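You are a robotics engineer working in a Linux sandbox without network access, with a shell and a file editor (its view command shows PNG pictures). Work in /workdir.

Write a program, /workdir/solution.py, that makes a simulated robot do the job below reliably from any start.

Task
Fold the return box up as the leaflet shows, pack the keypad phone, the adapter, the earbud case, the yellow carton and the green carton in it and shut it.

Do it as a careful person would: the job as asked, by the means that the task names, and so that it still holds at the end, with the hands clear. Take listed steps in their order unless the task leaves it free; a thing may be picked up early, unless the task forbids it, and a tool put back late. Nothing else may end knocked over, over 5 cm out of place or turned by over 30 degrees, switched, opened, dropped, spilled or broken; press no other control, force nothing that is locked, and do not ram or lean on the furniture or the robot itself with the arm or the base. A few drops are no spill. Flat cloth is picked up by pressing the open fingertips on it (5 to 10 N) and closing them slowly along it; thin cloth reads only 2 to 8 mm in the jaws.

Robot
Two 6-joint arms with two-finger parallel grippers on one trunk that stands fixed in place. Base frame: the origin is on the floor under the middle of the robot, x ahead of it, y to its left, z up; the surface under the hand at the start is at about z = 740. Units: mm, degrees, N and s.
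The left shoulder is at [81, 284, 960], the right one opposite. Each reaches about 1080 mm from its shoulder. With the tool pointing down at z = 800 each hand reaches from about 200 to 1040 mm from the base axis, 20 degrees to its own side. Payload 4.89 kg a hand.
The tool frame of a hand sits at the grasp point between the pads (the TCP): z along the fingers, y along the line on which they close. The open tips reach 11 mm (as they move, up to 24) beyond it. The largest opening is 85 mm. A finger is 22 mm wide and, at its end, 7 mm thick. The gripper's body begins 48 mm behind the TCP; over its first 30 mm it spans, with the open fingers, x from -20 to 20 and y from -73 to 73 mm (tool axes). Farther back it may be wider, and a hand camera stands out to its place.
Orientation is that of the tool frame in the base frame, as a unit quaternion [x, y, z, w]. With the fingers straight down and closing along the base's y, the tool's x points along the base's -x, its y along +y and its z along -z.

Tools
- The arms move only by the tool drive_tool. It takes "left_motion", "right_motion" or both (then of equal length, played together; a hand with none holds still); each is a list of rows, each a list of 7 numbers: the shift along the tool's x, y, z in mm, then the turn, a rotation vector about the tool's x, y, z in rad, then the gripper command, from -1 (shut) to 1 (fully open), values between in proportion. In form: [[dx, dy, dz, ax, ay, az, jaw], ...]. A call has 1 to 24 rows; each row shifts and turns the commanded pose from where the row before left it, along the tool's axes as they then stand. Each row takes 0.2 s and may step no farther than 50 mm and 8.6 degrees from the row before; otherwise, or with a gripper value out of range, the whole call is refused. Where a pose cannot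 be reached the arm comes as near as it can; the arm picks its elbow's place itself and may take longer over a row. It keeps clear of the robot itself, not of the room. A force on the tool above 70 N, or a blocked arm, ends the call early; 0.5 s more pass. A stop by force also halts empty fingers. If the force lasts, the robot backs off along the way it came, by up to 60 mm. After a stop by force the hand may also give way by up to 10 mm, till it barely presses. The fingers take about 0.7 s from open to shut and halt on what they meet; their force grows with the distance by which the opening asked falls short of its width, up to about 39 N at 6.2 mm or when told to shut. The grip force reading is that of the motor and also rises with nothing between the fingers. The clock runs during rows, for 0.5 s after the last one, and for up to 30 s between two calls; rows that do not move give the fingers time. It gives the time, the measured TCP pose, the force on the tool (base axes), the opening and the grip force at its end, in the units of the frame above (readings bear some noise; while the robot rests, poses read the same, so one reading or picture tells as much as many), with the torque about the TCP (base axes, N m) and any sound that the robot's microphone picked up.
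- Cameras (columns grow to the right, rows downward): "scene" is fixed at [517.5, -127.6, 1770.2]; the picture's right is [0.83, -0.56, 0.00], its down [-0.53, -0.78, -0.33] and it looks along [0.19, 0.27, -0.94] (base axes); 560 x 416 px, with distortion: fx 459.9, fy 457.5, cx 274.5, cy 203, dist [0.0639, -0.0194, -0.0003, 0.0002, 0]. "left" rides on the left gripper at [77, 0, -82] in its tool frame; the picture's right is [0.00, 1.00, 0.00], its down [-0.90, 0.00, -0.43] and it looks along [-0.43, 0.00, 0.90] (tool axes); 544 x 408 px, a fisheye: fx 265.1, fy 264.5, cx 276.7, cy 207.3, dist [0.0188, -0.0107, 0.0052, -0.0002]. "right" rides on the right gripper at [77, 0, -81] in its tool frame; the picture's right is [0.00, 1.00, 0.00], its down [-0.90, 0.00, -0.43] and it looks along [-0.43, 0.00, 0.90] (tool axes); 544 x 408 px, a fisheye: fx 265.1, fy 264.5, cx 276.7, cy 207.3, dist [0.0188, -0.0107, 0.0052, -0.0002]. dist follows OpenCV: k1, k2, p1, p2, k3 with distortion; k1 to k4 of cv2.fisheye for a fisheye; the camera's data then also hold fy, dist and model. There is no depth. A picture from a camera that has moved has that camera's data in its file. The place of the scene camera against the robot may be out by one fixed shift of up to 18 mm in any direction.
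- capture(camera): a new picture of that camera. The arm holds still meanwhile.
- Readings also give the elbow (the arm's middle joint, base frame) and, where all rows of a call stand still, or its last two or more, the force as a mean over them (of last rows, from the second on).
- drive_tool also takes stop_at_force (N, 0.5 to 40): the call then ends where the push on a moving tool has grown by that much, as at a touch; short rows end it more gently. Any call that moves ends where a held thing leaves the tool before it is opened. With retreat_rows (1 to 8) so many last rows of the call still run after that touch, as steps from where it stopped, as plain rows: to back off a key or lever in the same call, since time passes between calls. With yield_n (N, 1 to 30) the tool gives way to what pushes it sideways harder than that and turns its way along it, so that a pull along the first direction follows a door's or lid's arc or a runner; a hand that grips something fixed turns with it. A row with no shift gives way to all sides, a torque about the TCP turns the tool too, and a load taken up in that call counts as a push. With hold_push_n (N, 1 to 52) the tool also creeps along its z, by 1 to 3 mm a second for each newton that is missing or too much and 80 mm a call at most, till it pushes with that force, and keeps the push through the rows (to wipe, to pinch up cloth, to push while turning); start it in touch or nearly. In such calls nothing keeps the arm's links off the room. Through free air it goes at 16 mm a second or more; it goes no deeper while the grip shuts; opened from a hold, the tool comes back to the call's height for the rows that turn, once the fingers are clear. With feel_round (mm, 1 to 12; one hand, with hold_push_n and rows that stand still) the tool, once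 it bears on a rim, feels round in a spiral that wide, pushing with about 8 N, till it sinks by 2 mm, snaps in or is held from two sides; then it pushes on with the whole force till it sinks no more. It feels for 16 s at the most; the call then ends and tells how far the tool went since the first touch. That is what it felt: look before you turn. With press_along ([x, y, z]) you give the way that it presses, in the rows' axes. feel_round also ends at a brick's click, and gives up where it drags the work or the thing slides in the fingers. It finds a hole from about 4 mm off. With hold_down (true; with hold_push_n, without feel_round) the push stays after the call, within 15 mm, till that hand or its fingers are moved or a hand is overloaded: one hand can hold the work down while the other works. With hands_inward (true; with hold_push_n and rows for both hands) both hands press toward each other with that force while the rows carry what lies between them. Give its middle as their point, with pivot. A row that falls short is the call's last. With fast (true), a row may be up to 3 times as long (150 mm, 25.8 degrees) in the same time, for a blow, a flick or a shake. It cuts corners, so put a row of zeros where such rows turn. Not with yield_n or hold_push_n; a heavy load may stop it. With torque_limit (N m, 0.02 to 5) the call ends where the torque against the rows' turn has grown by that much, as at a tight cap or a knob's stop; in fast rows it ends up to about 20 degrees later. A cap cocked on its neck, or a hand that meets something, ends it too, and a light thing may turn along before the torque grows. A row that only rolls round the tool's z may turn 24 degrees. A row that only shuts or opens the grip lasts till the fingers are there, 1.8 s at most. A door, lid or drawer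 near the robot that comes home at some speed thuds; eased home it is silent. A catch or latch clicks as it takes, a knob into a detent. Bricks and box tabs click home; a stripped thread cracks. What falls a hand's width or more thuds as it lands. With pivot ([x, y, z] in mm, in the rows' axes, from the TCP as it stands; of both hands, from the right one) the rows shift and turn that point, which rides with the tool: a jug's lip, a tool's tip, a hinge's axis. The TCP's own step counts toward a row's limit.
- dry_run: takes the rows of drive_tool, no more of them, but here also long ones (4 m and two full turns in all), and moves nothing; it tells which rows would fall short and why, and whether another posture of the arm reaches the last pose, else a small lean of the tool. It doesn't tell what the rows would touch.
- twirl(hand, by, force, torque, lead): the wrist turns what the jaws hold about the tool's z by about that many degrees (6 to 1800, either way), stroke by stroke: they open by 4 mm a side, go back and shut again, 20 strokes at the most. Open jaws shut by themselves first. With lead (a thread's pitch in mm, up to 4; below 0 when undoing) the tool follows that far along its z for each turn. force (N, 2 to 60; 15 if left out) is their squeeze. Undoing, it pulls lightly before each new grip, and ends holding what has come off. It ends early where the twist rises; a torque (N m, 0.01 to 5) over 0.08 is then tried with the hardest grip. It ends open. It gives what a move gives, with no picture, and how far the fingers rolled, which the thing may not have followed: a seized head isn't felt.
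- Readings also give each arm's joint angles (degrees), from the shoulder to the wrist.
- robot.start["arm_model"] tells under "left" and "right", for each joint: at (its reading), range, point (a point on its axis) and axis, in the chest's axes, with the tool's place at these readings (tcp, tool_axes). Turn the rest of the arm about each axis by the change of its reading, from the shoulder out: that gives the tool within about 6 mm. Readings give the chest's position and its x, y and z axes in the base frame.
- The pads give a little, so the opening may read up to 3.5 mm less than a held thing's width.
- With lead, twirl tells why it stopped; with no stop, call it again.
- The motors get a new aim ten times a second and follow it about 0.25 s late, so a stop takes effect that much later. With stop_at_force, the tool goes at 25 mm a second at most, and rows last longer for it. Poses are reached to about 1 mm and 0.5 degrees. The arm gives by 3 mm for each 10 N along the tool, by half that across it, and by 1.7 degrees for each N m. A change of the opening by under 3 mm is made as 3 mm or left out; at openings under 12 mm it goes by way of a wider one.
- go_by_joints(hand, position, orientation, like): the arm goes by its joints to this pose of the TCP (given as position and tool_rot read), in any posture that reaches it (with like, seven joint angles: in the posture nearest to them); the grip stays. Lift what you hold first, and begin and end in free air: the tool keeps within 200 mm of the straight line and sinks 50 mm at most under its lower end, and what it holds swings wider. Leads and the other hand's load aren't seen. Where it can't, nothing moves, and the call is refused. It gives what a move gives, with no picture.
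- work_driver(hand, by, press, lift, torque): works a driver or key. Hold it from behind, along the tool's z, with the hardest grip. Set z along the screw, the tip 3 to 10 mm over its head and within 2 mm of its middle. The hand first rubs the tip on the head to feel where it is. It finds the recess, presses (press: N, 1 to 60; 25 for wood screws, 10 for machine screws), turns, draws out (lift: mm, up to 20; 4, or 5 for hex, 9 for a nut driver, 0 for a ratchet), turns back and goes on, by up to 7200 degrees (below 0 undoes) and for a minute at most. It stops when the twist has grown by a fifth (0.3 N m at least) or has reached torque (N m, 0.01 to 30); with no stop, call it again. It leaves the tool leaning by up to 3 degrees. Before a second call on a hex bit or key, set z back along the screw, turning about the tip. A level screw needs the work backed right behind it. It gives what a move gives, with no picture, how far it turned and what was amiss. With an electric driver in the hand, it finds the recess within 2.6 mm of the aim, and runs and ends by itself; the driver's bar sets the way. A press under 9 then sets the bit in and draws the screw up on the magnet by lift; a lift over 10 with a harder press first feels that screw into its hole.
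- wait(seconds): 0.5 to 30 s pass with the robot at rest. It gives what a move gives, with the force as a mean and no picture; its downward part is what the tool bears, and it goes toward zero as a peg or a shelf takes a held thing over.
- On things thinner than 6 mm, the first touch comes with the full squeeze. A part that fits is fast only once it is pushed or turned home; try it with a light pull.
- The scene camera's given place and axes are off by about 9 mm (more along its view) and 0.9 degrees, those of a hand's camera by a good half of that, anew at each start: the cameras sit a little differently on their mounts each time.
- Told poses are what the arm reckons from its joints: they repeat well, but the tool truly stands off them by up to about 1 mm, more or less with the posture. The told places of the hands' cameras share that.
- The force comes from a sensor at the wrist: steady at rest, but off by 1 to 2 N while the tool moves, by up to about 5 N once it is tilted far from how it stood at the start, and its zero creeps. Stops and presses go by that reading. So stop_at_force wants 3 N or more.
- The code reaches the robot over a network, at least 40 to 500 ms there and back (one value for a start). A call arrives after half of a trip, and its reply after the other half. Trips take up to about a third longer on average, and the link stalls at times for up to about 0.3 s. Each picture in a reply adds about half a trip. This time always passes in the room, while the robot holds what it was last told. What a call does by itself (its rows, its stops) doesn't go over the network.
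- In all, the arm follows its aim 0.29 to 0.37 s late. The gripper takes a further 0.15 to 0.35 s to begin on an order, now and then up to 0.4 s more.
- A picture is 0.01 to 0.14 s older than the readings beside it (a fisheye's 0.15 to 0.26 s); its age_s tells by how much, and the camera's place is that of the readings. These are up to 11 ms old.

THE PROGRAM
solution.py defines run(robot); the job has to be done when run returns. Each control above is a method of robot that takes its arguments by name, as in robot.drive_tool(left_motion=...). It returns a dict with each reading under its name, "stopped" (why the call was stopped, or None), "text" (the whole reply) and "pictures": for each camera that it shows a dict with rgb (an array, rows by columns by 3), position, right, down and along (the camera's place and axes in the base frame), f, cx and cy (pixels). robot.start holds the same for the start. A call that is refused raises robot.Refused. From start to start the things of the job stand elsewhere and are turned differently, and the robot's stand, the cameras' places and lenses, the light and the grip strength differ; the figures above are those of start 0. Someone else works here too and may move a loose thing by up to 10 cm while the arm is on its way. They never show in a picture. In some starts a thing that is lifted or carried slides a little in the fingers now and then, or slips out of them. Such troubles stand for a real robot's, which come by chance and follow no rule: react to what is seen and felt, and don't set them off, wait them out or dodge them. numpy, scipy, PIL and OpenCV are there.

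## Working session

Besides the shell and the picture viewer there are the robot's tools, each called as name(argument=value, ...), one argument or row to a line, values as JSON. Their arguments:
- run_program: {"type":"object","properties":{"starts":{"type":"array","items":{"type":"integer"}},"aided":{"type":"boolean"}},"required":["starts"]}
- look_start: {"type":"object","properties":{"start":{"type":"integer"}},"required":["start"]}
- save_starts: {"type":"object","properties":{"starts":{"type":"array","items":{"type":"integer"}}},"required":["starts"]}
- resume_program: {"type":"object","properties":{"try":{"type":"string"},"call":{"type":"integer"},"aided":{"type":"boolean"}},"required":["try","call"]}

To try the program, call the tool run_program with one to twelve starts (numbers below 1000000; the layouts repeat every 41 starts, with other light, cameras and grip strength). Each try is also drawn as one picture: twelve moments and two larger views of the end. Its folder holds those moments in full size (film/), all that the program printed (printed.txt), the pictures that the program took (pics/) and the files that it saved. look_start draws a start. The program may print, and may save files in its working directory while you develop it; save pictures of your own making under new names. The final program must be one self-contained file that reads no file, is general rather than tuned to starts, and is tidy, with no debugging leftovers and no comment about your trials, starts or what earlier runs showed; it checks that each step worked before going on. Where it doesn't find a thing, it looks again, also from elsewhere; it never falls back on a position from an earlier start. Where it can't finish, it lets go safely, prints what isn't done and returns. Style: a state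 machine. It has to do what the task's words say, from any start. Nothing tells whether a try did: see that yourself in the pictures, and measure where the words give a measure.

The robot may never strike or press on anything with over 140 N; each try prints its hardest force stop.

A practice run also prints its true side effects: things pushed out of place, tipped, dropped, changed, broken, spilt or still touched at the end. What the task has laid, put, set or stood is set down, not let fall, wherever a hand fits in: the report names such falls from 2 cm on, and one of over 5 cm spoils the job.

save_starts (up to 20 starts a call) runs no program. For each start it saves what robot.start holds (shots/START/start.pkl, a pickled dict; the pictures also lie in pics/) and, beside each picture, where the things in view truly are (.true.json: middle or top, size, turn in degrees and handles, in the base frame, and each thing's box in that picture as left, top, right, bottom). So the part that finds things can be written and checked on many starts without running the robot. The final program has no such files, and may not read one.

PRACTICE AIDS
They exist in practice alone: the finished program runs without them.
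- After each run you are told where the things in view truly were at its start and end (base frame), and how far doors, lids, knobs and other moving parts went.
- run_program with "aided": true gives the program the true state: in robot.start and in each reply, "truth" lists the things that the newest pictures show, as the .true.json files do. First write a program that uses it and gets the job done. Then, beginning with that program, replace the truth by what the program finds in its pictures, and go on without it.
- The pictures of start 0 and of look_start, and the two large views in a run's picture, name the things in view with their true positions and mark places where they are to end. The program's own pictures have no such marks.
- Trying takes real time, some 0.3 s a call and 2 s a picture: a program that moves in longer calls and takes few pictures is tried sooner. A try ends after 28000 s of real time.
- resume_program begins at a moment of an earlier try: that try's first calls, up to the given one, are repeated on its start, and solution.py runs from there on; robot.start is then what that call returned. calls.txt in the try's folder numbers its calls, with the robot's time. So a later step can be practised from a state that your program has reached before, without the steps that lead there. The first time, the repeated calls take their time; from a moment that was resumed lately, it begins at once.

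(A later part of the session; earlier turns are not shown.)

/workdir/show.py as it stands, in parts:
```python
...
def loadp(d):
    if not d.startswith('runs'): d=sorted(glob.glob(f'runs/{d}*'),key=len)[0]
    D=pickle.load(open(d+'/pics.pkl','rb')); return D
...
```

```bash
cd /workdir && sed -n 1,270p src/d_job.py
```

```text
# --------------------------------------------------------------------------------------------- the job

BLANK_MIDDLE = (0, 48)
WORK_ZONE = np.array([(135, -180), (200, -110), (200, 200), (135, 280),  # where the fingers work on the box
                      (-135, 280), (-200, 200), (-200, -110), (-135, -180)])
ON_BOTTOM, ON_LID = (52, 10), (20, 160)  # where a hand holds the blank down
VIEWS = {ON_BOTTOM: (80, 10, 180, 0), ON_LID: (80, 60, 200, -14)}  # the other fingertips' X, Y, z and lean
OVER_TRAY = (0, 40, 200, 0)
TRAY = np.array([(-124, -63), (124, -63), (124, 62), (-124, 62)])
RAISED_LID = np.array([(-122, 75), (122, 75), (122, 195), (-122, 195)])
STEER_SLANT = 52.0  # how far the line between the hands may turn from the base's y
GRIP_HEIGHT = 4.5   # of the fingertips over the foot of a gripped thing
GRIP_SLACK = 14.0   # by how much the fingers are wider than the thing as they come down

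Grasp = namedtuple("Grasp", "arm axis pose hover")


def patch(xs, ys, zs=(0,)):
    return np.array([[(x, y, z) for x in xs for y in ys for z in zs]], float)


def hand_points(pose):
    """Points on the skin of a hand's fingers, body and camera."""
    half, tip = pose.opening / 2, tip_reach(pose.opening)
    blocks = [patch((-11, 0, 11), (-half - wide, -half, half, half + wide), (tip - back,))
              for back, wide in ((0, 8), (15, 11), (35, 22))]
    blocks += [patch((-20, 20), range(-72, 73, 24), (-48,)), patch((55, 77, 100), (-25, 0, 25), (-62, -100))]
    return pose.place + pose.turn.apply(np.concatenate(blocks, 1)[0])


def cells_of(points):
    cells = np.round((points[:, :2] - GRID[0, 0]) / CELL).astype(int)
    return tuple(np.clip(cells, 0, np.array(GRID.shape[:2]) - 1).T)


class Job:
    """The state machine. Each state does one step, checks it and returns the name of the next state."""

    STEPS = {
        "survey": "finding the blank and the things",
        "clear": "clearing room for the blank",
        "steer": "sliding the blank in front of the robot",
        "sides": "folding up the sides",
        "ears": "folding in the ears",
        "front_wall": "rolling the front wall in",
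        "flap": "creasing the lid's flap",
        "wings": "creasing the lid's wings",
        "back_wall": "raising the back wall",
        "pack": "packing the things",
        "shut": "shutting the lid",
    }
    VISITS_ALLOWED = Counter(clear=25, steer=8, pack=22) + Counter(dict.fromkeys(STEPS, 5))

    def __init__(self, robot):
        self.rig = Rig(robot)
        self.left, self.right = self.rig.arms
        self.mounts = {arm.name: np.zeros(6) for arm in self.rig.arms}
        self.items = things_to_pack()
        self.rims = both(*FLAT_BLANK)  # the rims that the box shows against the table at present
        self.done = set()              # the folds made so far
        self.box = self.goal = self.table = self.spot_held = None
        self.state = "survey"

    def run(self):
        visits = Counter()
        while self.state:
            visits[self.state] += 1
            if visits[self.state] > self.VISITS_ALLOWED[self.state]:
                self.let_go()
                return self.report()
            try:
                self.state = self.step()
            except (Trouble, self.rig.robot.Refused) as trouble:
                print(f"Trouble in {self.STEPS[self.state]}: {trouble}")
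                if not self.let_go():
                    return self.report()
        print("The box is folded, packed and shut.")

    def step(self):
        return getattr(self, self.state)()

    def report(self):
        steps = list(self.STEPS)
        print("Not done:", "; ".join(self.STEPS[state] for state in steps[steps.index(self.state):]))
        print("Not in the box:", ", ".join(item.name for item in self.items if not item.packed) or "nothing")

    # Hands

    def withdraw(self, *arms):
        """Lifts the hands and takes them out to their sides, unless they are there."""
        rests = {arm: [Pose(np.array([560.0, -380 * arm.side, 980]), attitude(), 0)] for arm in arms}
        rests = {arm: path for arm, path in rests.items() if np.linalg.norm(arm.aim.place - path[0].place) > 5}
        for arm in rests:
            if arm.holding_down or arm.aim.place[2] < TABLE_Z + 100:
                arm.lift(max(TABLE_Z + 105 - arm.pose.place[2], 20))
            if arm.aim.place[2] < TABLE_Z + 180:
                x, y, _ = arm.aim.place
                arm.travel(arm.aim._replace(place=np.array([min(x, 850), y, TABLE_Z + 185])))
        if rests:
            self.rig.travel(rests)

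    def let_go(self):
        """Sets down or frees whatever the hands have, and withdraws them; tells whether that worked."""
        for _ in range(3):
            try:
                for arm in sorted(self.rig.arms, key=lambda arm: arm.holding_down):
                    arm.take_aim_from_reading()
                    loaded, arm.load = arm.load and arm.width > 14, None
                    if arm.aim.opening == 0 and arm.width > 1:
                        if loaded:
                            arm.touch(shifted(arm.aim, UP * min(TABLE_Z + 22 - arm.aim.place[2], -1)))
                        arm.grip(min(arm.width + GRIP_SLACK, FULL_OPENING))
                    self.withdraw(arm)
                return True
            except (Trouble, self.rig.robot.Refused) as trouble:
                print("Trouble in letting go:", trouble)
        return False

    # Eyes

    def look(self, *arms):
        self.rig.wait(0.5)
        return [Picture(self.rig.robot.capture(camera=arm.name)["pictures"][arm.name], self.mounts[arm.name])
                for arm in arms]

    def overviews(self):
        """Yields ever more pictures of the whole table, from ever other places."""
        pictures = []
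        for views in (((620, 250, 1080, 0, 0), (760, 270, 1050, 0, -24)),
                      ((600, 330, 1020, 70, 0), (780, 330, 1000, 70, -10)),
                      ((520, 170, 1100, 0, -15), (700, 400, 1000, -40, -20))):
            for x, y, z, spin, lean in views:
                self.rig.travel({arm: [Pose(np.array([x, -y * arm.side, z], float),
                                            attitude(spin * arm.side, (lean, 0)), 0)] for arm in self.rig.arms})
                pictures += self.look(*self.rig.arms)
            yield pictures

    def fit_box(self, pictures):
        """Brings the box's frame up to date; tells whether the pictures showed the box."""
        outline = box_outline(self.rims)
        for guess in (lambda: self.box, lambda: sweep_for_box(pictures, outline, self.box)):
            frame, seen = fit_outline(pictures, outline, guess())
            if pins_down(outline, seen) > 6 and share_bare(pictures, outline, frame) < 0.1:
                self.box = frame
                return True
        return False

    def viewpoint(self, arm, view):
        x, y, z, lean = view
        squared = Frame(*self.box.to_base(BLANK_MIDDLE), self.goal.yaw)
        return squared.finger((x * arm.side, y - BLANK_MIDDLE[1], z), 0, (0, lean))

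    def watch_box(self, arm, view):
        """Looks at the box from above with this hand, and returns the picture."""
        for farther in ((0, 0, 0, 0), (40, -30, 50, 0), (90, 10, 70, 0)):
            arm.travel(self.viewpoint(arm, np.add(view, farther)))
            pictures = self.look(arm)
            if self.fit_box(pictures):
                return pictures[0]
        if not any(other.holding_down for other in self.rig.arms):
            self.withdraw(arm)
            if any(self.fit_box(pictures) for pictures in self.overviews()):
                raise Trouble("the box was moved")
        raise Trouble("the box can't be made out")

    def shows_table(self, picture, points, side=1):
        """Whether the table is in plain view at or through these points of the box's frame."""
        points = self.box.to_base(points * [side, 1, 1])
        table, card = (picture.shows(kind, points).mean() for kind in ("table", "card"))
        return table > 0.4 and card < 0.15

    def find_item(self, item, pictures):
        """Looks for the item all over the table in these pictures; tells whether it is there."""
        others = [other.footprint() for other in self.items if other is not item and other.frame and not other.packed]
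        region = self.table & ~on_map(*others, margin=12) if item.colour == "black" else self.table
        fits = [(*item.search(picture, region), picture) for picture in pictures]
        fits = [(score - np.linalg.norm(picture.place - frame.origin) / 2500, frame)
                for frame, score, picture in fits if score > (0.55 if item.colour == "black" else 0.3)]
        if fits:
            item.frame = max(fits, key=lambda fit: fit[0])[1]
        return bool(fits)

    def find_items(self, items, pictures=()):
        missing = [item for item in items if not self.find_item(item, pictures)]
        if missing:
            self.withdraw(*self.rig.arms)
            for pictures in self.overviews():
                missing = [item for item in missing if not self.find_item(item, pictures)]
                if not missing:
                    return self.withdraw(*self.rig.arms)
            raise Trouble("not found: " + ", ".join(item.name for item in missing))

    # Picking and placing

    def obstacles(self, item):
        """A map of how high everything but this item stands over the table."""
        heights = np.where(~self.table & (GRID[..., 0] > self.goal.origin[0]) & (abs(GRID[..., 1]) < 470), 150.0, 0)
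        shapes = [(other.footprint(), 24) for other in self.items if other is not item]
        if "back wall" in self.done:
            shapes += [(self.box.to_base(RAISED_LID), 145)]
            heights[on_map(self.box.to_base(TRAY), margin=4) & ~on_map(self.box.to_base(TRAY * [0.93, 0.8]))] = 47
        for shape, height in shapes:
            heights = np.maximum(heights, height * on_map(shape, margin=4))
        return heights

    def plan_grasp(self, item, packing):
        """The best way to take the item, or None; for packing the tool has to be upright and across its berth."""
        heights, options = self.obstacles(item), []
        for arm, axis, flip, tilt in product(self.rig.arms, (0, 1), (0, 180), (0, 10, -10, 18, -18, 26, -26, 32, -32)):
            spin = wrap(item.frame.yaw + 90 * axis - 90 + flip)
            if item.size[axis] + GRIP_SLACK > FULL_OPENING + 2 or abs(spin) > 125 or (
                    packing and (tilt or axis != item.grip_axis)):
                continue
            turn = attitude(spin, tilt * ray(spin))
            tips = item.frame.origin + UP * (GRIP_HEIGHT + 11 * abs(sin(tilt)))
            pose = Pose(tips - turn.apply(UP * tip_reach(item.size[axis])), turn,
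                        min(item.size[axis] + GRIP_SLACK, FULL_OPENING))
            hover = shifted(pose, turn.apply([-20, 0, -85]))
            reach = min(arm.reach_margin(pose), arm.reach_margin(hover))
            skin = np.concatenate([hand_points(pose), hand_points(hover)])
            if reach > 14 and (skin[:, 2] - TABLE_Z > heights[cells_of(skin)]).all():
                across = max(0, arm.side * item.frame.origin[1])
                options.append((3 * abs(tilt) + abs(spin) / 10 + across + 20 * (axis != item.grip_axis)
                                + max(0, 40 - reach), Grasp(arm, axis, pose, hover)))
        return min(options, key=lambda option: option[0])[1] if options else None

    def pick(self, item, packing):
        """Looks at the item from close by and grips it. Returns the grasp, or None if it lies otherwise than thought."""
        grasp = self.plan_grasp(item, packing)
        arm, expected = grasp.arm, item.frame
        self.withdraw(self.rig.arm(-arm.side))
        arm.travel(*self.way_round_lid(arm.aim, grasp.hover))
        picture, = self.look(arm)
        frame, score = item.search(picture, on_map(item.footprint(), margin=40), item.frame.origin[2])
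        if score < 0.45:
            self.find_items([item], [picture])
            raise Trouble(f"the {item.name} isn't where it was")
        item.frame = frame
        grasp = self.plan_grasp(item, packing)
        if (not grasp or grasp.arm is not arm or np.linalg.norm(frame.origin - expected.origin) > 15
                or np.degrees((grasp.pose.turn * arm.aim.turn.inv()).magnitude()) > 30):
            return None
        arm.travel(shifted(grasp.pose, grasp.pose.turn.apply(-26 * UP)))
        if arm.touch(grasp.pose, 5) and height_over(arm, grasp.pose) > 4:
            raise Trouble(f"a finger met something on its way down to the {item.name}")
        arm.grip(0)
        if not -5.5 < arm.width - item.size[grasp.axis] < 2.5:
            raise Trouble(f"the {item.name} isn't squarely in the fingers")
        return grasp

    def way_round_lid(self, start, end):
        """The poses that take a hand to end without its brushing the raised lid."""
        heights = 165.0 * on_map(self.box.to_base(RAISED_LID), margin=15) * ("back wall" in self.done)
        skin = np.concatenate([hand_points(pose._replace(place=place)) for pose in (start, end)
                               for place in np.linspace(start.place, end.place, 12)])
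        if (skin[:, 2] - TABLE_Z > heights[cells_of(skin)]).all():
            return [end]
        return [*(shifted(pose, UP * max(0, TABLE_Z + 190 - pose.place[2])) for pose in (start, end)), end]

    def carry(self, item, grasp, way, end):
        """Takes the gripped item along the way and sets it down with the tool at end."""
        arm, width = grasp.arm, grasp.arm.width
        arm.load = item
        for pose in (*way, shifted(end, UP * (way[-1].place[2] - end.place[2]))):
            arm.travel(pose._replace(opening=0))
            if arm.width < width - 6:
                raise Trouble(f"the {item.name} slipped out of the fingers")
        arm.touch(shifted(end, -5 * UP)._replace(opening=0), 4)
```

```bash
cd /workdir && sed -n 270,520p src/d_job.py; cat src/z_dev.py
```

```text
        arm.touch(shifted(end, -5 * UP)._replace(opening=0), 4)
        if height_over(arm, end) > 9:
            raise Trouble(f"the {item.name} came down on something")
        arm.load = None
        arm.grip(min(width + 10, FULL_OPENING))
        arm.move(shifted(arm.aim, UP * 30), shifted(arm.aim, UP * 85))

    def park(self, item, keep_clear):
        """Moves the item to the nearest free spot from which it can be packed."""
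        grasp = self.pick(item, packing=False)
        if not grasp:
            return
        radius = np.hypot(*item.size[:2]) / 2
        others = on_map(*(other.footprint() for other in self.items if other is not item))
        room = np.minimum(distance_to(~self.table | others) - 26, distance_to(keep_clear) - 6) - radius
        shoulder = np.array([60, -420 * grasp.arm.side])
        cost = (np.linalg.norm(GRID - item.frame.origin[:2], axis=-1) + 50 * np.maximum(0, -room)
                + 20 * np.maximum(0, np.linalg.norm(GRID - shoulder, axis=-1) - 860)
                + 20 * np.maximum(0, grasp.arm.side * GRID[..., 1]))
        spot = GRID[np.unravel_index(cost.argmin(), cost.shape)]
        shift = np.array([*spot, TABLE_Z]) - item.frame.origin
        raised = shifted(grasp.pose, UP * (50 if "back wall" in self.done else 30))
        self.carry(item, grasp, [raised], shifted(grasp.pose, shift))
        item.frame = Frame(*spot, TABLE_Z, item.frame.yaw)

    def stow(self, item):
        """Takes the item in over a side wall and sets it down in its berth."""
        grasp = self.pick(item, packing=True)
        if not grasp:
            return
        spins = (0,) if item.berth_closing == 0 else (-90, 90)
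        turn = min((self.box.attitude(spin) for spin in spins),
                   key=lambda turn: abs(spin_and_lean(turn)[0] - spin_and_lean(grasp.pose.turn)[0]))
        height = grasp.pose.place[2] - item.frame.origin[2]
        side = np.sign(self.box.to_local(item.frame.origin)[0])
        raised = shifted(grasp.pose, UP * (TABLE_Z + 49 - item.frame.origin[2]))
        gate = Pose(self.box.to_base((215 * side, item.berth[1], height + 49)), turn, 0)
        self.carry(item, grasp, [raised, gate], Pose(self.box.to_base((*item.berth, height + CARD)), turn, 0))
        item.frame = Frame(*self.box.to_base((*item.berth, CARD)), self.box.yaw + item.berth_closing + 90 * item.grip_axis)
        item.packed = True

    def park_one(self, wanted, keep_clear):
        """Parks the first of these items that can be gripped, else a neighbour that is in the fingers' way."""
        loose = [item for item in self.items if not item.packed and item not in wanted]
        loose.sort(key=lambda item: np.linalg.norm(item.frame.origin - wanted[0].frame.origin))
        for item in wanted + loose[:2]:
            if self.plan_grasp(item, packing=False):
                return self.park(item, keep_clear)
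        self.withdraw(*self.rig.arms)
        self.find_items(wanted)
        raise Trouble(f"there is no way to grip the {wanted[0].name}")

    # Steering the blank

    def course(self, turn):
        """The frames that the blank passes through: first to its goal, then round by turn about its middle."""
        start, end = (frame.to_base(BLANK_MIDDLE) for frame in (self.box, self.goal))
        stations = [(middle, 0) for middle in np.linspace(start, end, 2 + int(np.linalg.norm(end - start) / 15))]
        stations += [(end, angle) for angle in np.linspace(0, turn, 2 + int(abs(turn) / 5))[1:]]
        return [Frame(*Frame(*middle, self.box.yaw + angle).to_base(np.negative(BLANK_MIDDLE)), self.box.yaw + angle)
                for middle, angle in stations]

    def swept(self):
        """The cells that the blank and the fingers will pass over."""
        course = self.course(wrap(self.goal.yaw - self.box.yaw))
        return (on_map(*(frame.to_base(BLANK_SHAPE) for frame in course), margin=14)
                | on_map(*(frame.to_base(WORK_ZONE) for frame in (course[0], self.goal))))

    def in_way(self):
        swept = self.swept()
        return [item for item in self.items if (on_map(item.footprint()) & swept).any()]

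    def at_goal(self):
        across, along, _ = self.goal.to_local(self.box.origin)
        return abs(across) < 15 and -12 < along < 8 and abs(wrap(self.box.yaw - self.goal.yaw)) < 4

    # States

    def survey(self):
        """Finds the blank, corrects the cameras by it, and maps the table and the things."""
        for overview in self.overviews():
            self.box, seen = search_blank(overview)
            if seen > 0.35:
                break
        else:
            raise Trouble("the blank isn't in view")
        x, y, _ = self.box.to_base(BLANK_MIDDLE)
        close = []
        for arm in self.rig.arms:
            self.withdraw(self.rig.arm(-arm.side))
            for out, height, spin in ((60, 260, 80), (20, 200, 0), (20, 280, -70)):
                arm.travel(Pose(np.array([min(x - 50, 710), y / 2 - out * arm.side, TABLE_Z + height]),
                                attitude(spin * arm.side), 0))
                close += self.look(arm)
        self.withdraw(self.right)
        outline = box_outline(both(*FLAT_BLANK))
        self.box, seen = fit_outline(overview + close, outline, self.box, reaches=(14, 8, 4, 2, 2), calibrate=True)
        if seen.mean() < 0.5 or share_bare(close, outline, self.box) > 0.1:
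            raise Trouble("the pictures of the blank don't agree")
        self.table, edge = table_top(overview, self.box.to_base(BLANK_SHAPE))
        behind = GRID[~self.table & (GRID[..., 0] > edge + 200) & (abs(GRID[..., 1]) < 160), 0].min(initial=np.inf)
        self.goal = Frame(max(edge + 75, min(max(edge + 95, 620), behind - 300)), 0, TABLE_Z, -90)
        self.find_items(self.items, overview + close)
        return "clear"

    def clear(self):
        """Parks what lies in the blank's way."""
        in_way = self.in_way()
        if not in_way:
            return "steer"
        self.park_one(in_way, self.swept())
        return "clear"

    def steer(self):
        """Slides and turns the blank to where both hands reach all of it."""
        self.withdraw(self.left)
        picture = self.watch_box(self.right, OVER_TRAY)
        for item in self.items:
            self.find_item(item, [picture])
        if self.in_way():
            return "clear"
        if self.at_goal():
            return "sides"
        turn = wrap(self.goal.yaw - self.box.yaw)
        slants = {heading: wrap(heading - turn) for heading in range(0, 360, 90)}
        strokes = {heading: np.clip(turn, -STEER_SLANT - slant, STEER_SLANT - slant)
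                   for heading, slant in slants.items() if abs(slant) <= STEER_SLANT}
        heading = max(strokes, key=lambda heading: abs(strokes[heading]))
        course = self.course(strokes[heading])
        slide_blank(self.rig, course, heading)
        self.box = course[-1]
        return "steer"

    def hold_for(self, worker, spot):
        """Has the other hand hold the blank down at this spot, and the worker look at it. Returns the picture."""
        holder = self.rig.arm(-worker.side)
        if not (holder.holding_down and self.spot_held == spot):
            if holder.holding_down:
                holder.lift(80)
            elif not worker.holding_down:
                self.withdraw(holder)
                self.watch_box(worker, VIEWS[spot])
                self.withdraw(worker)
            if worker.holding_down:
                worker.lift(80)
            worker.travel(self.viewpoint(worker, VIEWS[spot]))
            hold_flat(holder, self.box, spot)
            self.spot_held = spot
        return self.watch_box(worker, VIEWS[spot])

    def fold(self, name, worker, spot, crease, gone):
        """Makes a fold unless it is made; gone are points where the table shows once it is."""
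        if (name, worker.side) not in self.done:
            self.hold_for(worker, spot)
            self.rims.discard((name, worker.side))
            crease(worker, self.box)
            if not self.shows_table(self.watch_box(worker, VIEWS[spot]), gone, worker.side):
                raise Trouble(f"the {worker.name} {name} didn't stay folded")
            self.done.add((name, worker.side))

    def sides(self):
        self.rims = both("inner wall", "wing", "flap", "flat front wall", "flat back wall")
        for arm in (self.right, self.left):
            self.fold("side", arm, ON_BOTTOM, crease_side, patch((140, 148, 156), range(-45, 46, 15)))
        return "ears"

    def ears(self):
        for arm in (self.left, self.right):
            if ("ears", arm.side) not in self.done:
                self.hold_for(arm, ON_BOTTOM)
                for end in (1, -1):
                    crease_ear(arm, self.box, end)
                self.done.add(("ears", arm.side))
        return "front_wall"

    def front_wall(self):
        if self.rig.clicks < 2:
            self.hold_for(self.right, ON_BOTTOM)
            self.rims -= both("inner wall", "flat front wall")
            lift_front_wall(self.right, self.box)
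            roll_front_wall(self.right, self.box)
            pinch_front_wall(self.right, self.left, self.box)
            if not self.left.holding_down:
                self.withdraw(self.left)
        for x in (55, 75, 20):
            if self.rig.clicks < 2:
                seat_tabs(self.right, self.box, x)
        if self.rig.clicks < 2:
            raise Trouble("the tabs didn't click home")
        self.rims |= both("raised front", "raised side")
        self.watch_box(self.right, VIEWS[ON_BOTTOM])
        return "flap"

    def flap(self):
        self.hold_for(self.right, ON_LID)
        self.rims -= both("flap")
        crease_flap(self.right, self.box)
        return "wings"

    def wings(self):
        for arm in (self.right, self.left):
            self.fold("wing", arm, ON_LID, crease_wing, patch((136, 141, 146), range(150, 191, 10)))
        return "back_wall"

    def back_wall(self):
        self.hold_front_wall()
        self.rims -= both("flat back wall")
        self.done.add("back wall")
        raise_back_wall(self.right, self.box)
        self.withdraw(self.right)
        self.withdraw(self.left)
        return "pack"

    def hold_front_wall(self):
        self.withdraw(self.left)
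        if self.right.holding_down:
            self.right.lift(100)
        self.watch_box(self.right, OVER_TRAY)
        self.right.travel(self.box.finger((110, 60, 200)))
        hold_front_wall(self.left, self.box)

    def pack(self):
        """Packs the next item; when all are in, makes sure of it."""
        arm = min(self.rig.arms, key=lambda arm: np.linalg.norm(arm.aim.place - self.box.origin))
        self.watch_box(arm, OVER_TRAY)
        loose = [item for item in self.items if not item.packed]
        if loose:
            item = loose[0]
            if self.plan_grasp(item, packing=True):
                self.stow(item)
            else:
                self.park_one([item], on_map(self.box.to_base(WORK_ZONE)))
            return "pack"
        return "shut"

    def shut(self):
        self.hold_front_wall()
        swing_lid(self.right, self.box)
        tuck_flap(self.left, self.right, self.box)
        self.withdraw(self.left)
        height = lid_height(self.right, self.box)
        self.withdraw(self.right)
        if height > 48:
            raise Trouble("the lid doesn't stay down")
        return None


def run(robot):
    Job(robot).run()


# ---- dev harness
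import pickle,sys,time,base64,traceback
np.set_printoptions(formatter={'float':lambda v:'%.1f'%v},linewidth=200)
class Spy:
    def __init__(s,r):
        s.r=r; s.start=r.start; s.Refused=r.Refused; s.n=s.m=0; s.T={}; s.old={}; s.job=None; s.f=open('log.txt','w'); s.clock=0; s.pics=[]; s.see(r.start)
    def out(s,*a): print(*a,file=s.f,flush=True)
    def see(s,r):
        new={}
        for t in r.get('truth') or []:
            n=t['name'].replace('return box ',''); s.T[n]=t
            if 'now' in t: new[''.join(w[0] for w in n.split()).upper()]=round(t['now'])
        ch=' '.join(f'{k}={v}' for k,v in sorted(new.items()) if abs(s.old.get(k,0)-v)>=2); s.old.update({k:v for k,v in new.items() if abs(s.old.get(k,0)-v)>=2})
        b=s.T.get('return box'); j=s.job
        if b and j and j.box and any(t['name']=='return box' for t in r.get('truth') or []):
            e=j.box.to_local(b['centre'])[:2]; y=wrap(b['yaw']-j.box.yaw)
            if abs(e).max()>1.7 or abs(y)>.9 or b['tilt']: ch+=' box%s%.1f'%(e,y)+(' tilt%d'%b['tilt'] if b['tilt'] else '')
        return ch
    def __getattr__(s,name):
        def call(**kw):
            s.n+=1
            if name!='capture': s.m=s.n
            who=[f.name for f in traceback.extract_stack()[:-1] if f.name not in ('move','travel','wait','touch','<lambda>','<listcomp>','call','step','run','note','<genexpr>')][-1]
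            r=getattr(s.r,name)(**kw); ch=s.see(r); o=''
            if name=='drive_tool':
                s.clock=r['clock']; F=s.job.box or Frame(0,0,0,0)
                for h in ('left','right'):
                    if h+'_motion' in kw:
                        o+=f" {h[0]}{F.to_local(r[h+'_position'])} F{F.turn.inv().apply(r[h+'_wrist_force'])} w{r[h+'_gripper_width']:.0f}"+(f" g{r[h+'_grip_force']:.0f}" if r[h+'_gripper_width']>2 and r[h+'_grip_force']>3 else '')
                o+=' '+' | '.join(l[:(14 if 'as was asked' in l else 200)] for l in r['text'].split('\n') if not l.startswith(('clock','left_','right_','chest','left joints','right joints','truth')))
            if name=='capture':
                c=kw['camera']; o=c+str(len(s.pics))
                s.pics.append(dict(pic=dict(r['pictures'][c]),hand=c,truth=r.get('truth'),state=s.job.state,who=who,n=s.n,rims=set(s.job.rims),box=s.job.box and (*s.job.box.origin,s.job.box.yaw)))
            if name!='wait' or ch: s.out(f'{s.n} [{s.clock:.0f}] {who}',o,ch)
            return r
        return call
class Dev(Job):
    def step(s):
        spy=s.rig.robot; fr=lambda f:f and (*f.origin,f.yaw)
        ctx=dict(spot=s.spot_held,n=spy.m,state=s.state,mounts=s.mounts,rims=s.rims,done=s.done,box=fr(s.box),goal=fr(s.goal),table=None if s.table is None else np.packbits(s.table),clicks=s.rig.clicks,
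                 items=[(fr(i.frame),i.packed) for i in s.items],hold=[a.holding_down for a in s.rig.arms],opening=[a.aim.opening for a in s.rig.arms])
        pickle.dump(ctx,open(f'ctx_{spy.m}.pkl','wb'))
        spy.out(f'=== {s.state} after call {spy.m} [{spy.clock:.0f}]', 'box',s.box and np.array(fr(s.box)))
        if s.state in STOP: return None
        try:
            r=super().step()
            if s.state in LAST: raise SystemExit
            return r
        except (Trouble,spy.Refused) as t:
            spy.out('!!!',t)
            if HALT: raise SystemExit
            raise
def run(robot):
    spy=Spy(robot); job=Dev(spy); spy.job=job
    if CTX:
        c=pickle.loads(base64.b64decode(CTX)); fr=lambda f:f and Frame(*f)
        spy.n=spy.m=c.get('n',0); job.spot_held=c.get('spot'); job.state=c['state']; job.mounts=c['mounts']; job.rims=both(*c['rims']) if isinstance(min(c['rims']),str) else c['rims']; job.done=c['done']; job.box=fr(c['box']); job.goal=fr(c['goal']); job.rig.clicks=c['clicks']
        job.table=np.unpackbits(c['table'])[:GRID[...,0].size].reshape(GRID.shape[:2])>0
        for i,(f,p) in zip(job.items,c['items']): i.frame=fr(f); i.packed=p
        for a,h,o in zip(job.rig.arms,c['hold'],c['opening']): a.holding_down=h; a.aim=a.aim._replace(opening=o)
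    try: job.run()
    except SystemExit: pass
    finally:
        pickle.dump(dict(pics=spy.pics,mounts=job.mounts),open('pics.pkl','wb'))
        spy.out('END',spy.clock,' '.join(f'{k}={v}' for k,v in sorted(spy.old.items())))
```

```bash
cd /workdir && cat sum.sh f.sh show.py vk.py; ls runs | tail -12; grep -n '===' runs/053_start60/log.txt | tail -30
```

```text
for d in /workdir/runs/$1*; do echo "$(basename $d): $(grep -E '^END' $d/log.txt)"; grep -B1 '!!!' $d/log.txt | grep -v '^--' | sed 's/: the force on the tool passed.*//; s/stops so far: [0-9]*, the hardest at [0-9]* N//; s/; the commanded pose.*one//' | cut -c1-170 | head -${2:-6}; done
f () 
{ 
    sed 's/: the force on the tool passed.*//; s/stops so far: [0-9]*, the hardest at [0-9]* N//' | cut -c1-${1:-200}
}
import pickle,sys,glob
exec(''.join(open(f'src/{n}.py').read() for n in ('a_base','b_vision','c_fold','d_job')))
np.set_printoptions(precision=2,suppress=True,linewidth=200)
def loadp(d):
    if not d.startswith('runs'): d=sorted(glob.glob(f'runs/{d}*'),key=len)[0]
    D=pickle.load(open(d+'/pics.pkl','rb')); return D
def pic(D,k):
    p=D['pics'][k]; P=Picture(p['pic'],D['mounts'][p['hand']]); P.meta=p; return P
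def draw(P,pts=(),S=1.3,rims=True):
    im=cv2.resize(P.rgb[...,::-1].astype(np.uint8),None,fx=S,fy=S,interpolation=cv2.INTER_CUBIC)
    p=P.meta
    if p['box']:
        F=Frame(*p['box'])
        if rims and p['rims']:
            O=box_outline(both(*p['rims']) if isinstance(min(p['rims']),str) else p['rims']); G,seen=fit_outline([P],O,F)
            print('pins %.1f bare %.2f seen %.2f'%(pins_down(O,seen),share_bare([P],O,G),seen.mean()),F.to_local(G.origin)[:2],G.yaw-F.yaw); F=G
            for q,s in zip(P.project(F.to_base(P.silhouette(O,F))),seen): cv2.circle(im,tuple(((q+.5)*S).astype(int)),1,(0,255,0) if s else (0,0,255),-1)
        for a in pts:
            for q in P.project(F.to_base(a.reshape(-1,3))): cv2.circle(im,tuple(((q+.5)*S).astype(int)),1,(255,0,0),-1)
    return im[::-1,::-1]
def sheet(ims,c=2):
    while len(ims)%c: ims.append(0*ims[0])
    cv2.imwrite('v/a.png',np.vstack([np.hstack(ims[i:i+c]) for i in range(0,len(ims),c)]))
if __name__=='__main__':
    D=loadp(sys.argv[1]); sheet([draw(pic(D,int(k))) for k in sys.argv[2:]])
from show import *
COL=dict(table=(40,90,150),card=(170,170,170),white=(255,255,255),green=(0,200,0),yellow=(0,255,255),pink=(200,120,255),blue=(255,80,0),black=(0,0,180))
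def kinds(P):
    im=np.zeros(P.rgb.shape,np.uint8)
    for k,c in COL.items(): im[P.kinds[k]>0]=c
    return im
if __name__=='__main__':
    ims=[]
    for a in sys.argv[1:]:
        r,k=a.split(':'); P=pic(loadp(r),int(k)); ims+=[draw(P,S=1.2),cv2.resize(kinds(P),None,fx=1.2,fy=1.2,interpolation=0)[::-1,::-1]]
    sheet(ims)
049_start5
050_start44
051_start44
052_start44
053_start12
053_start30
053_start31
053_start43
053_start54
053_start60
053_start64
053_start73
183:=== flap after call 183 [384] box [700.8 -1.8 740.0 -90.4]
202:=== wings after call 202 [423] box [701.2 -1.6 740.0 -90.6]
237:=== back_wall after call 239 [509] box [702.6 0.9 740.0 -90.8]
258:=== pack after call 261 [557] box [702.9 -1.6 740.0 -90.5]
273:=== pack after call 276 [587] box [705.5 -1.6 740.0 -90.5]
288:=== pack after call 291 [618] box [705.7 -1.9 740.0 -90.5]
304:=== pack after call 307 [650] box [705.6 -1.5 740.0 -90.5]
317:=== pack after call 321 [675] box [705.3 0.4 740.0 -90.7]
330:=== pack after call 335 [701] box [705.1 0.5 740.0 -90.7]
343:=== pack after call 349 [726] box [705.1 0.7 740.0 -90.7]
356:=== pack after call 363 [752] box [705.0 0.4 740.0 -90.7]
369:=== pack after call 377 [777] box [704.9 1.0 740.0 -90.7]
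382:=== pack after call 391 [803] box [705.0 0.5 740.0 -90.7]
395:=== pack after call 405 [828] box [705.2 0.6 740.0 -90.6]
408:=== pack after call 419 [855] box [705.0 0.4 740.0 -90.7]
421:=== pack after call 433 [880] box [705.1 0.5 740.0 -90.7]
434:=== pack after call 447 [909] box [705.0 0.7 740.0 -90.7]
447:=== pack after call 461 [937] box [705.1 0.6 740.0 -90.7]
460:=== pack after call 475 [963] box [704.8 0.4 740.0 -90.7]
473:=== pack after call 489 [988] box [705.0 0.6 740.0 -90.7]
486:=== pack after call 503 [1014] box [704.8 0.6 740.0 -90.7]
499:=== pack after call 517 [1040] box [704.9 0.6 740.0 -90.7]
512:=== pack after call 531 [1065] box [705.2 0.6 740.0 -90.7]
525:=== pack after call 545 [1091] box [704.8 0.7 740.0 -90.7]
538:=== pack after call 559 [1116] box [705.2 0.7 740.0 -90.7]
551:=== pack after call 573 [1142] box [705.0 0.5 740.0 -90.7]
564:=== pack after call 587 [1167] box [705.1 0.4 740.0 -90.7]
577:=== pack after call 601 [1193] box [705.1 0.6 740.0 -90.7]
590:=== pack after call 615 [1219] box [705.2 0.6 740.0 -90.7]
603:=== pack after call 629 [1244] box [705.1 0.2 740.0 -90.7]
```

```bash
cd /workdir && . ./f.sh; awk '/=== pack/{c++} c>=4 && c<=7' runs/053_start60/log.txt | f 170 | head -70
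```

```text
=== pack after call 307 [650] box [705.6 -1.5 740.0 -90.5]
308 [652] watch_box  l[-0.4 39.4 223.8] F[0.5 0.2 0.4] w0  
310 [652] look left35 
311 [657] pick  l[-222.4 156.8 111.1] F[0.7 0.6 0.7] w62  
313 [657] look left36 
314 [661] pick  l[-241.3 147.2 51.9] F[0.8 0.7 0.3] w62  
315 [663] pick  l[-241.3 147.6 25.0] F[0.5 0.7 0.7] w62  
316 [665] grip  l[-241.2 147.6 25.0] F[0.4 0.7 0.9] w48 g31  
317 [667] carry  l[-241.3 147.7 74.6] F[0.4 0.4 0.1] w48 g31  
318 [668] carry  l[-241.1 147.7 75.7] F[0.2 0.6 0.1] w48 g31  
319 [672] carry  l[-241.2 148.0 25.0] F[0.8 0.7 2.1] w48 g30 stopped in row 
320 [673] grip  l[-241.2 148.0 25.0] F[0.5 0.8 1.2] w58  
321 [675] carry  l[-241.2 147.5 109.7] F[0.6 0.5 0.2] w58  
=== pack after call 321 [675] box [705.3 0.4 740.0 -90.7]
322 [678] watch_box  l[0.4 40.8 224.9] F[0.8 0.2 0.2] w0  
324 [678] look left37 
325 [683] pick  l[-222.1 155.6 110.1] F[0.5 0.6 1.1] w62  
327 [683] look left38 
328 [687] pick  l[-241.1 147.8 51.5] F[1.0 0.3 1.1] w62  
329 [689] pick  l[-241.3 147.9 25.3] F[0.5 0.5 0.8] w62  
330 [691] grip  l[-241.3 148.0 25.6] F[0.5 0.2 3.5] w49 g30  
331 [693] carry  l[-241.4 148.3 74.6] F[0.5 0.5 0.2] w49 g31  
332 [694] carry  l[-241.2 148.5 76.0] F[0.3 0.5 -0.1] w49 g31  
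333 [698] carry  l[-241.3 148.6 25.7] F[0.8 0.5 1.9] w49 g30 stopped in row 
334 [699] grip  l[-241.3 148.6 25.7] F[0.8 0.3 0.9] w60  
335 [701] carry  l[-241.5 147.8 110.9] F[0.5 0.2 0.2] w60  
=== pack after call 335 [701] box [705.1 0.5 740.0 -90.7]
336 [704] watch_box  l[0.2 39.2 223.5] F[-0.0 0.4 0.3] w0  
338 [704] look left39 
339 [709] pick  l[-223.3 157.0 110.6] F[0.6 0.5 1.3] w62  
341 [709] look left40 
342 [712] pick  l[-241.1 148.9 51.6] F[0.7 0.3 1.1] w62  
343 [715] pick  l[-241.1 149.1 25.0] F[0.3 0.2 1.0] w62  
344 [717] grip  l[-241.1 149.1 25.2] F[0.4 0.3 1.0] w48 g31  
345 [718] carry  l[-241.0 148.9 75.1] F[0.6 0.2 -0.2] w48 g30  
346 [720] carry  l[-241.4 147.8 75.3] F[0.5 0.7 0.0] w48 g31  
347 [723] carry  l[-240.7 147.9 25.1] F[0.3 0.5 1.6] w48 g30 stopped in row 
348 [725] grip  l[-240.7 147.9 25.1] F[0.4 0.6 1.0] w58  
349 [726] carry  l[-241.0 148.1 109.8] F[1.1 0.2 0.4] w58  
=== pack after call 349 [726] box [705.1 0.7 740.0 -90.7]
350 [729] watch_box  l[1.1 40.4 223.9] F[0.1 0.7 0.4] w0  
352 [729] look left41 
353 [735] pick  l[-222.4 156.0 110.1] F[0.2 0.4 0.8] w62  
355 [735] look left42 
356 [738] pick  l[-240.9 147.8 51.7] F[0.8 -0.1 1.0] w62  
357 [740] pick  l[-240.9 147.6 25.2] F[0.4 0.7 1.2] w62  
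358 [742] grip  l[-240.9 147.7 25.3] F[0.4 0.5 1.4] w48 g30  
359 [744] carry  l[-240.8 147.9 74.8] F[0.4 0.4 -0.5] w48 g30  
360 [745] carry  l[-241.9 148.3 76.0] F[0.5 0.4 0.0] w48 g30  
361 [748] carry  l[-241.1 148.7 25.0] F[0.6 0.6 1.7] w48 g30 stopped in row 
362 [750] grip  l[-241.1 148.6 25.0] F[0.7 0.1 0.6] w58  
363 [752] carry  l[-241.4 148.3 109.7] F[0.6 0.4 0.5] w58  
```

```bash
cd /workdir && . ./f.sh; grep -n -B4 '!!!' runs/053_start64/log.txt | f 150 | head -40; grep -n 'look' runs/053_start64/log.txt | tail -50 | awk '{print $1,$4}' | tr '\n' ' '
```

```text
367-379 [653] overviews  l[-270.9 45.3 310.1] F[-1.0 -1.1 -0.5] w0 r[269.0 56.7 310.2] F[0.6 0.8 -1.6] w0  
368-381 [653] look left45 
369-382 [653] look right46 
370-383 [657] withdraw  l[-375.7 -157.0 239.7] F[0.2 0.3 1.3] w0 r[384.9 -140.2 238.8] F[-0.1 0.6 -0.1] w0  
371:!!! the adapter isn't where it was
--
382-396 [676] overviews  l[-270.0 45.1 309.9] F[-0.8 -0.1 -0.8] w0 r[270.3 55.6 309.6] F[0.6 1.0 -1.7] w0  
383-398 [676] look left51 
384-399 [676] look right52 
385-400 [680] withdraw  l[-376.8 -157.6 239.2] F[-0.0 0.1 0.9] w0 r[383.1 -141.8 239.2] F[-0.2 0.8 -0.3] w0  
386:!!! the adapter isn't where it was
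--
397-413 [701] overviews  l[-270.3 45.0 310.1] F[-0.3 -0.1 0.4] w0 r[268.9 56.8 309.7] F[0.4 0.6 -1.3] w0  
398-415 [701] look left57 
399-416 [701] look right58 
400-417 [706] withdraw  l[-376.2 -156.9 240.4] F[-0.7 -0.4 0.5] w0 r[383.9 -140.7 239.5] F[-0.1 0.1 -0.5] w0  
401:!!! the adapter isn't where it was
--
412-430 [725] overviews  l[-271.1 44.7 309.9] F[-1.1 -0.9 -1.0] w0 r[270.6 56.7 309.5] F[1.4 0.8 -1.5] w0  
413-432 [725] look left63 
414-433 [725] look right64 
415-434 [729] withdraw  l[-375.8 -157.4 240.0] F[-0.2 -0.3 0.0] w0 r[383.5 -140.9 239.9] F[-0.0 0.5 -0.4] w0  
416:!!! the adapter isn't where it was
--
427-447 [750] overviews  l[-271.8 45.4 309.2] F[0.0 -0.8 -0.5] w0 r[269.8 56.2 309.2] F[1.0 1.0 -1.4] w0  
428-449 [750] look left69 
429-450 [750] look right70 
430-451 [754] withdraw  l[-375.6 -157.4 239.1] F[0.3 0.0 1.1] w0 r[382.3 -141.3 239.6] F[0.2 0.6 -0.3] w0  
431:!!! the adapter isn't where it was
--
442-464 [774] overviews  l[-270.6 45.6 309.0] F[-0.2 -0.3 0.1] w0 r[270.6 55.8 309.6] F[0.9 0.6 -1.4] w0  
443-466 [774] look left75 
444-467 [774] look right76 
445-468 [778] withdraw  l[-376.8 -157.0 240.8] F[0.8 -0.3 0.2] w0 r[383.0 -140.5 239.7] F[-0.1 0.6 -0.3] w0  
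446:!!! the adapter isn't where it was
--
458-482 [799] overviews  l[-269.9 45.3 309.5] F[-0.6 -1.5 -0.8] w0 r[271.1 55.9 309.8] F[1.1 1.0 -1.8] w0  
459-484 [799] look left81 
460-485 [799] look right82 
461-486 [803] withdraw  l[-376.3 -156.4 240.1] F[0.5 0.5 0.0] w0 r[383.2 -142.3 240.2] F[-0.2 1.2 -0.8] w0  
344:353 right39 347:357 left40 359:369 left41 361:372 left42 365:377 left43 366:378 right44 368:381 left45 369:382 right46 374:386 left47 376:389 left48 380:394 left49 381:395 right50 383:398 left51 384:399 right52 389:403 left53 391:406 left54 395:411 left55 396:412 right56 398:415 left57 399:416 right58 404:420 left59 406:423 left60 410:428 left61 411:429 right62 413:432 left63 414:433 right64 419:437 left65 421:440 left66 425:445 left67 426:446 right68 428:449 left69 429:450 right70 434:454 left71 436:457 left72 440:462 left73 441:463 right74 443:466 left75 444:467 right76 449:471 right77 452:475 left78 456:480 left79 457:481 right80 459:484 left81 460:485 right82 465:489 left83 467:492 left84 479:504 left85 481:507 left86 493:519 left87 497:523 right88 
```

```bash
cd /workdir && python vk.py 053_start64:42 053_start64:41 053_start64:84
```

```text
pins 0.0 bare 0.00 seen 0.00 [0. 0.] 0.0
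pins 25.0 bare 0.00 seen 0.81 [0.01 0.03] -0.12275083502021289
pins 0.0 bare 0.00 seen 0.00 [0. 0.] 0.0
```

View /workdir/v/a.png

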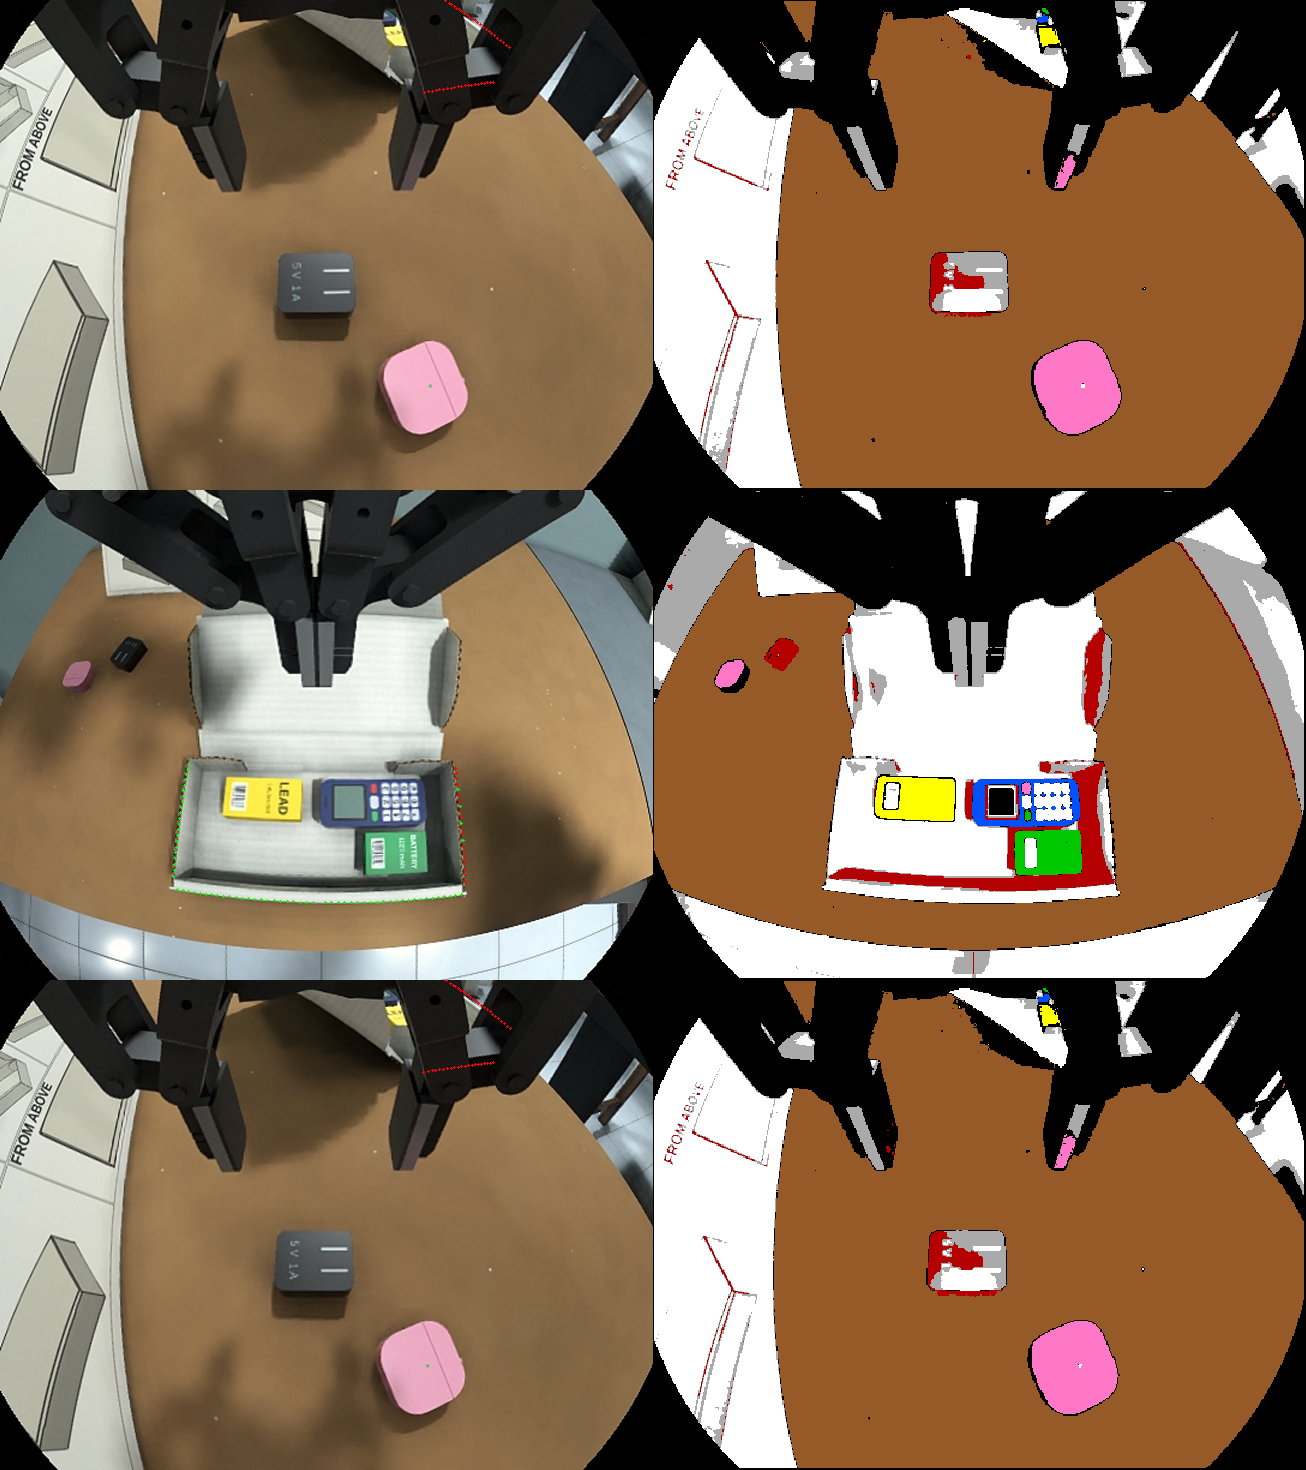

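```bash
cd /workdir && python - <<'E'
from show import *
D=loadp('053_start64')
p=D['pics'][42]
for t in p['truth']: print({k:v for k,v in t.items() if k not in('box',)})
print([ (d, len(loadp(d)['pics'])) for d in sorted(glob.glob('runs/04[5-9]*')+glob.glob('runs/05*')) if glob.glob(d+'/pics.pkl')])
E
```

```text
{'name': 'return box', 'centre': [710.0, 2.0, 741.0], 'size': [243.0, 121.0, 3.0], 'yaw': -91.0, 'tilt': 0, 'foot_top_z': [740.0, 743.0]}
{'name': 'keypad phone', 'centre': [735.0, -48.0, 751.0], 'size': [44.0, 98.0, 17.0], 'yaw': -1.0, 'tilt': 0, 'foot_top_z': [743.0, 760.0]}
{'name': 'return box inside', 'top': [711.0, 2.0, 743.0], 'size': [216.0, 84.0], 'yaw': -91.0}
{'name': 'adapter', 'centre': [930.0, 263.0, 749.0], 'size': [36.0, 44.0, 18.0], 'yaw': 68.0, 'tilt': 0, 'foot_top_z': [740.0, 758.0]}
{'name': 'earbud case', 'centre': [899.0, 343.0, 749.0], 'size': [48.0, 42.0, 18.0], 'yaw': 87.0, 'tilt': 0, 'foot_top_z': [740.0, 758.0]}
{'name': 'yellow carton', 'centre': [739.0, 54.0, 752.0], 'size': [38.0, 72.0, 18.0], 'yaw': 179.0, 'tilt': 0, 'foot_top_z': [743.0, 761.0]}
{'name': 'green carton', 'centre': [687.0, -66.0, 751.0], 'size': [38.0, 56.0, 17.0], 'yaw': 179.0, 'tilt': 0, 'foot_top_z': [743.0, 760.0]}
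{'name': 'return box left lid wing', 'centre': [837.0, 114.0, 818.0], 'handles': [[837.0, 112.0, 832.0]], 'moves': 'turns', 'axis': [0.75, -0.01, 0.66], 'pivot': [845.0, 116.0, 806.0], 'now': 99.3, 'shut_open': [90.0, 0.0]}
{'name': 'return box left back ear', 'centre': [770.0, 98.0, 761.0], 'handles': [[771.0, 82.0, 753.0]], 'moves': 'turns', 'axis': [0.0, 0.02, -1.0], 'pivot': [769.0, 122.0, 763.0], 'now': 87.2, 'shut_open': [90.0, 0.0]}
{'name': 'return box leaflet', 'centre': [1144.0, 155.0, 873.0], 'size': [420.0, 193.0, 265.0], 'yaw': -99.0, 'tilt': 0, 'foot_top_z': [740.0, 1005.0]}
{'name': 'return box lid flap', 'centre': [883.0, -1.0, 859.0], 'handles': [[882.0, -1.0, 867.0]], 'moves': 'turns', 'axis': [-0.02, -1.0, 0.0], 'pivot': [884.0, -1.0, 842.0], 'now': 51.7, 'shut_open': [90.0, 0.0]}
{'name': 'return box left side', 'centre': [712.0, 123.0, 762.0], 'moves': 'turns', 'axis': [1.0, -0.02, 0.0], 'pivot': [712.0, 123.0, 741.0], 'now': 91.3, 'shut_open': [90.0, 0.0]}
{'name': 'return box lid', 'centre': [843.0, -1.0, 806.0], 'moves': 'turns', 'axis': [-0.02, -1.0, 0.0], 'pivot': [801.0, 0.0, 769.0], 'now': 0.0, 'shut_open': [90.0, 0.0]}
{'name': 'return box back wall', 'centre': [786.0, 0.0, 755.0], 'moves': 'turns', 'axis': [-0.02, -1.0, 0.0], 'pivot': [770.0, 1.0, 741.0], 'now': 41.6, 'shut_open': [90.0, 0.0]}
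{'name': 'return box left front ear', 'centre': [654.0, 98.0, 761.0], 'handles': [[654.0, 79.0, 752.0]], 'moves': 'turns', 'axis': [0.0, -0.02, 1.0], 'pivot': [655.0, 124.0, 763.0], 'now': 89.5, 'shut_open': [90.0, 0.0]}
{'name': 'return box wall top', 'centre': [652.0, 3.0, 783.0], 'moves': 'turns', 'axis': [0.02, 1.0, 0.0], 'pivot': [649.0, 3.0, 782.0], 'now': 82.7, 'shut_open': [90.0, 0.0]}
[('runs/045_start0', 2), ('runs/046_start0', 21), ('runs/047_start0', 1), ('runs/048_start1', 34), ('runs/048_start3', 32), ('runs/049_start13', 49), ('runs/049_start19', 30), ('runs/049_start2', 39), ('runs/049_start23', 14), ('runs/049_start30', 27), ('runs/049_start32', 36), ('runs/049_start44', 32), ('runs/049_start5', 45), ('runs/050_start44', 1), ('runs/051_start44', 1), ('runs/052_start44', 2), ('runs/053_start12', 46), ('runs/053_start30', 47), ('runs/053_start31', 40), ('runs/053_start43', 48), ('runs/053_start54', 54), ('runs/053_start60', 83), ('runs/053_start64', 89), ('runs/053_start73', 45)]
```

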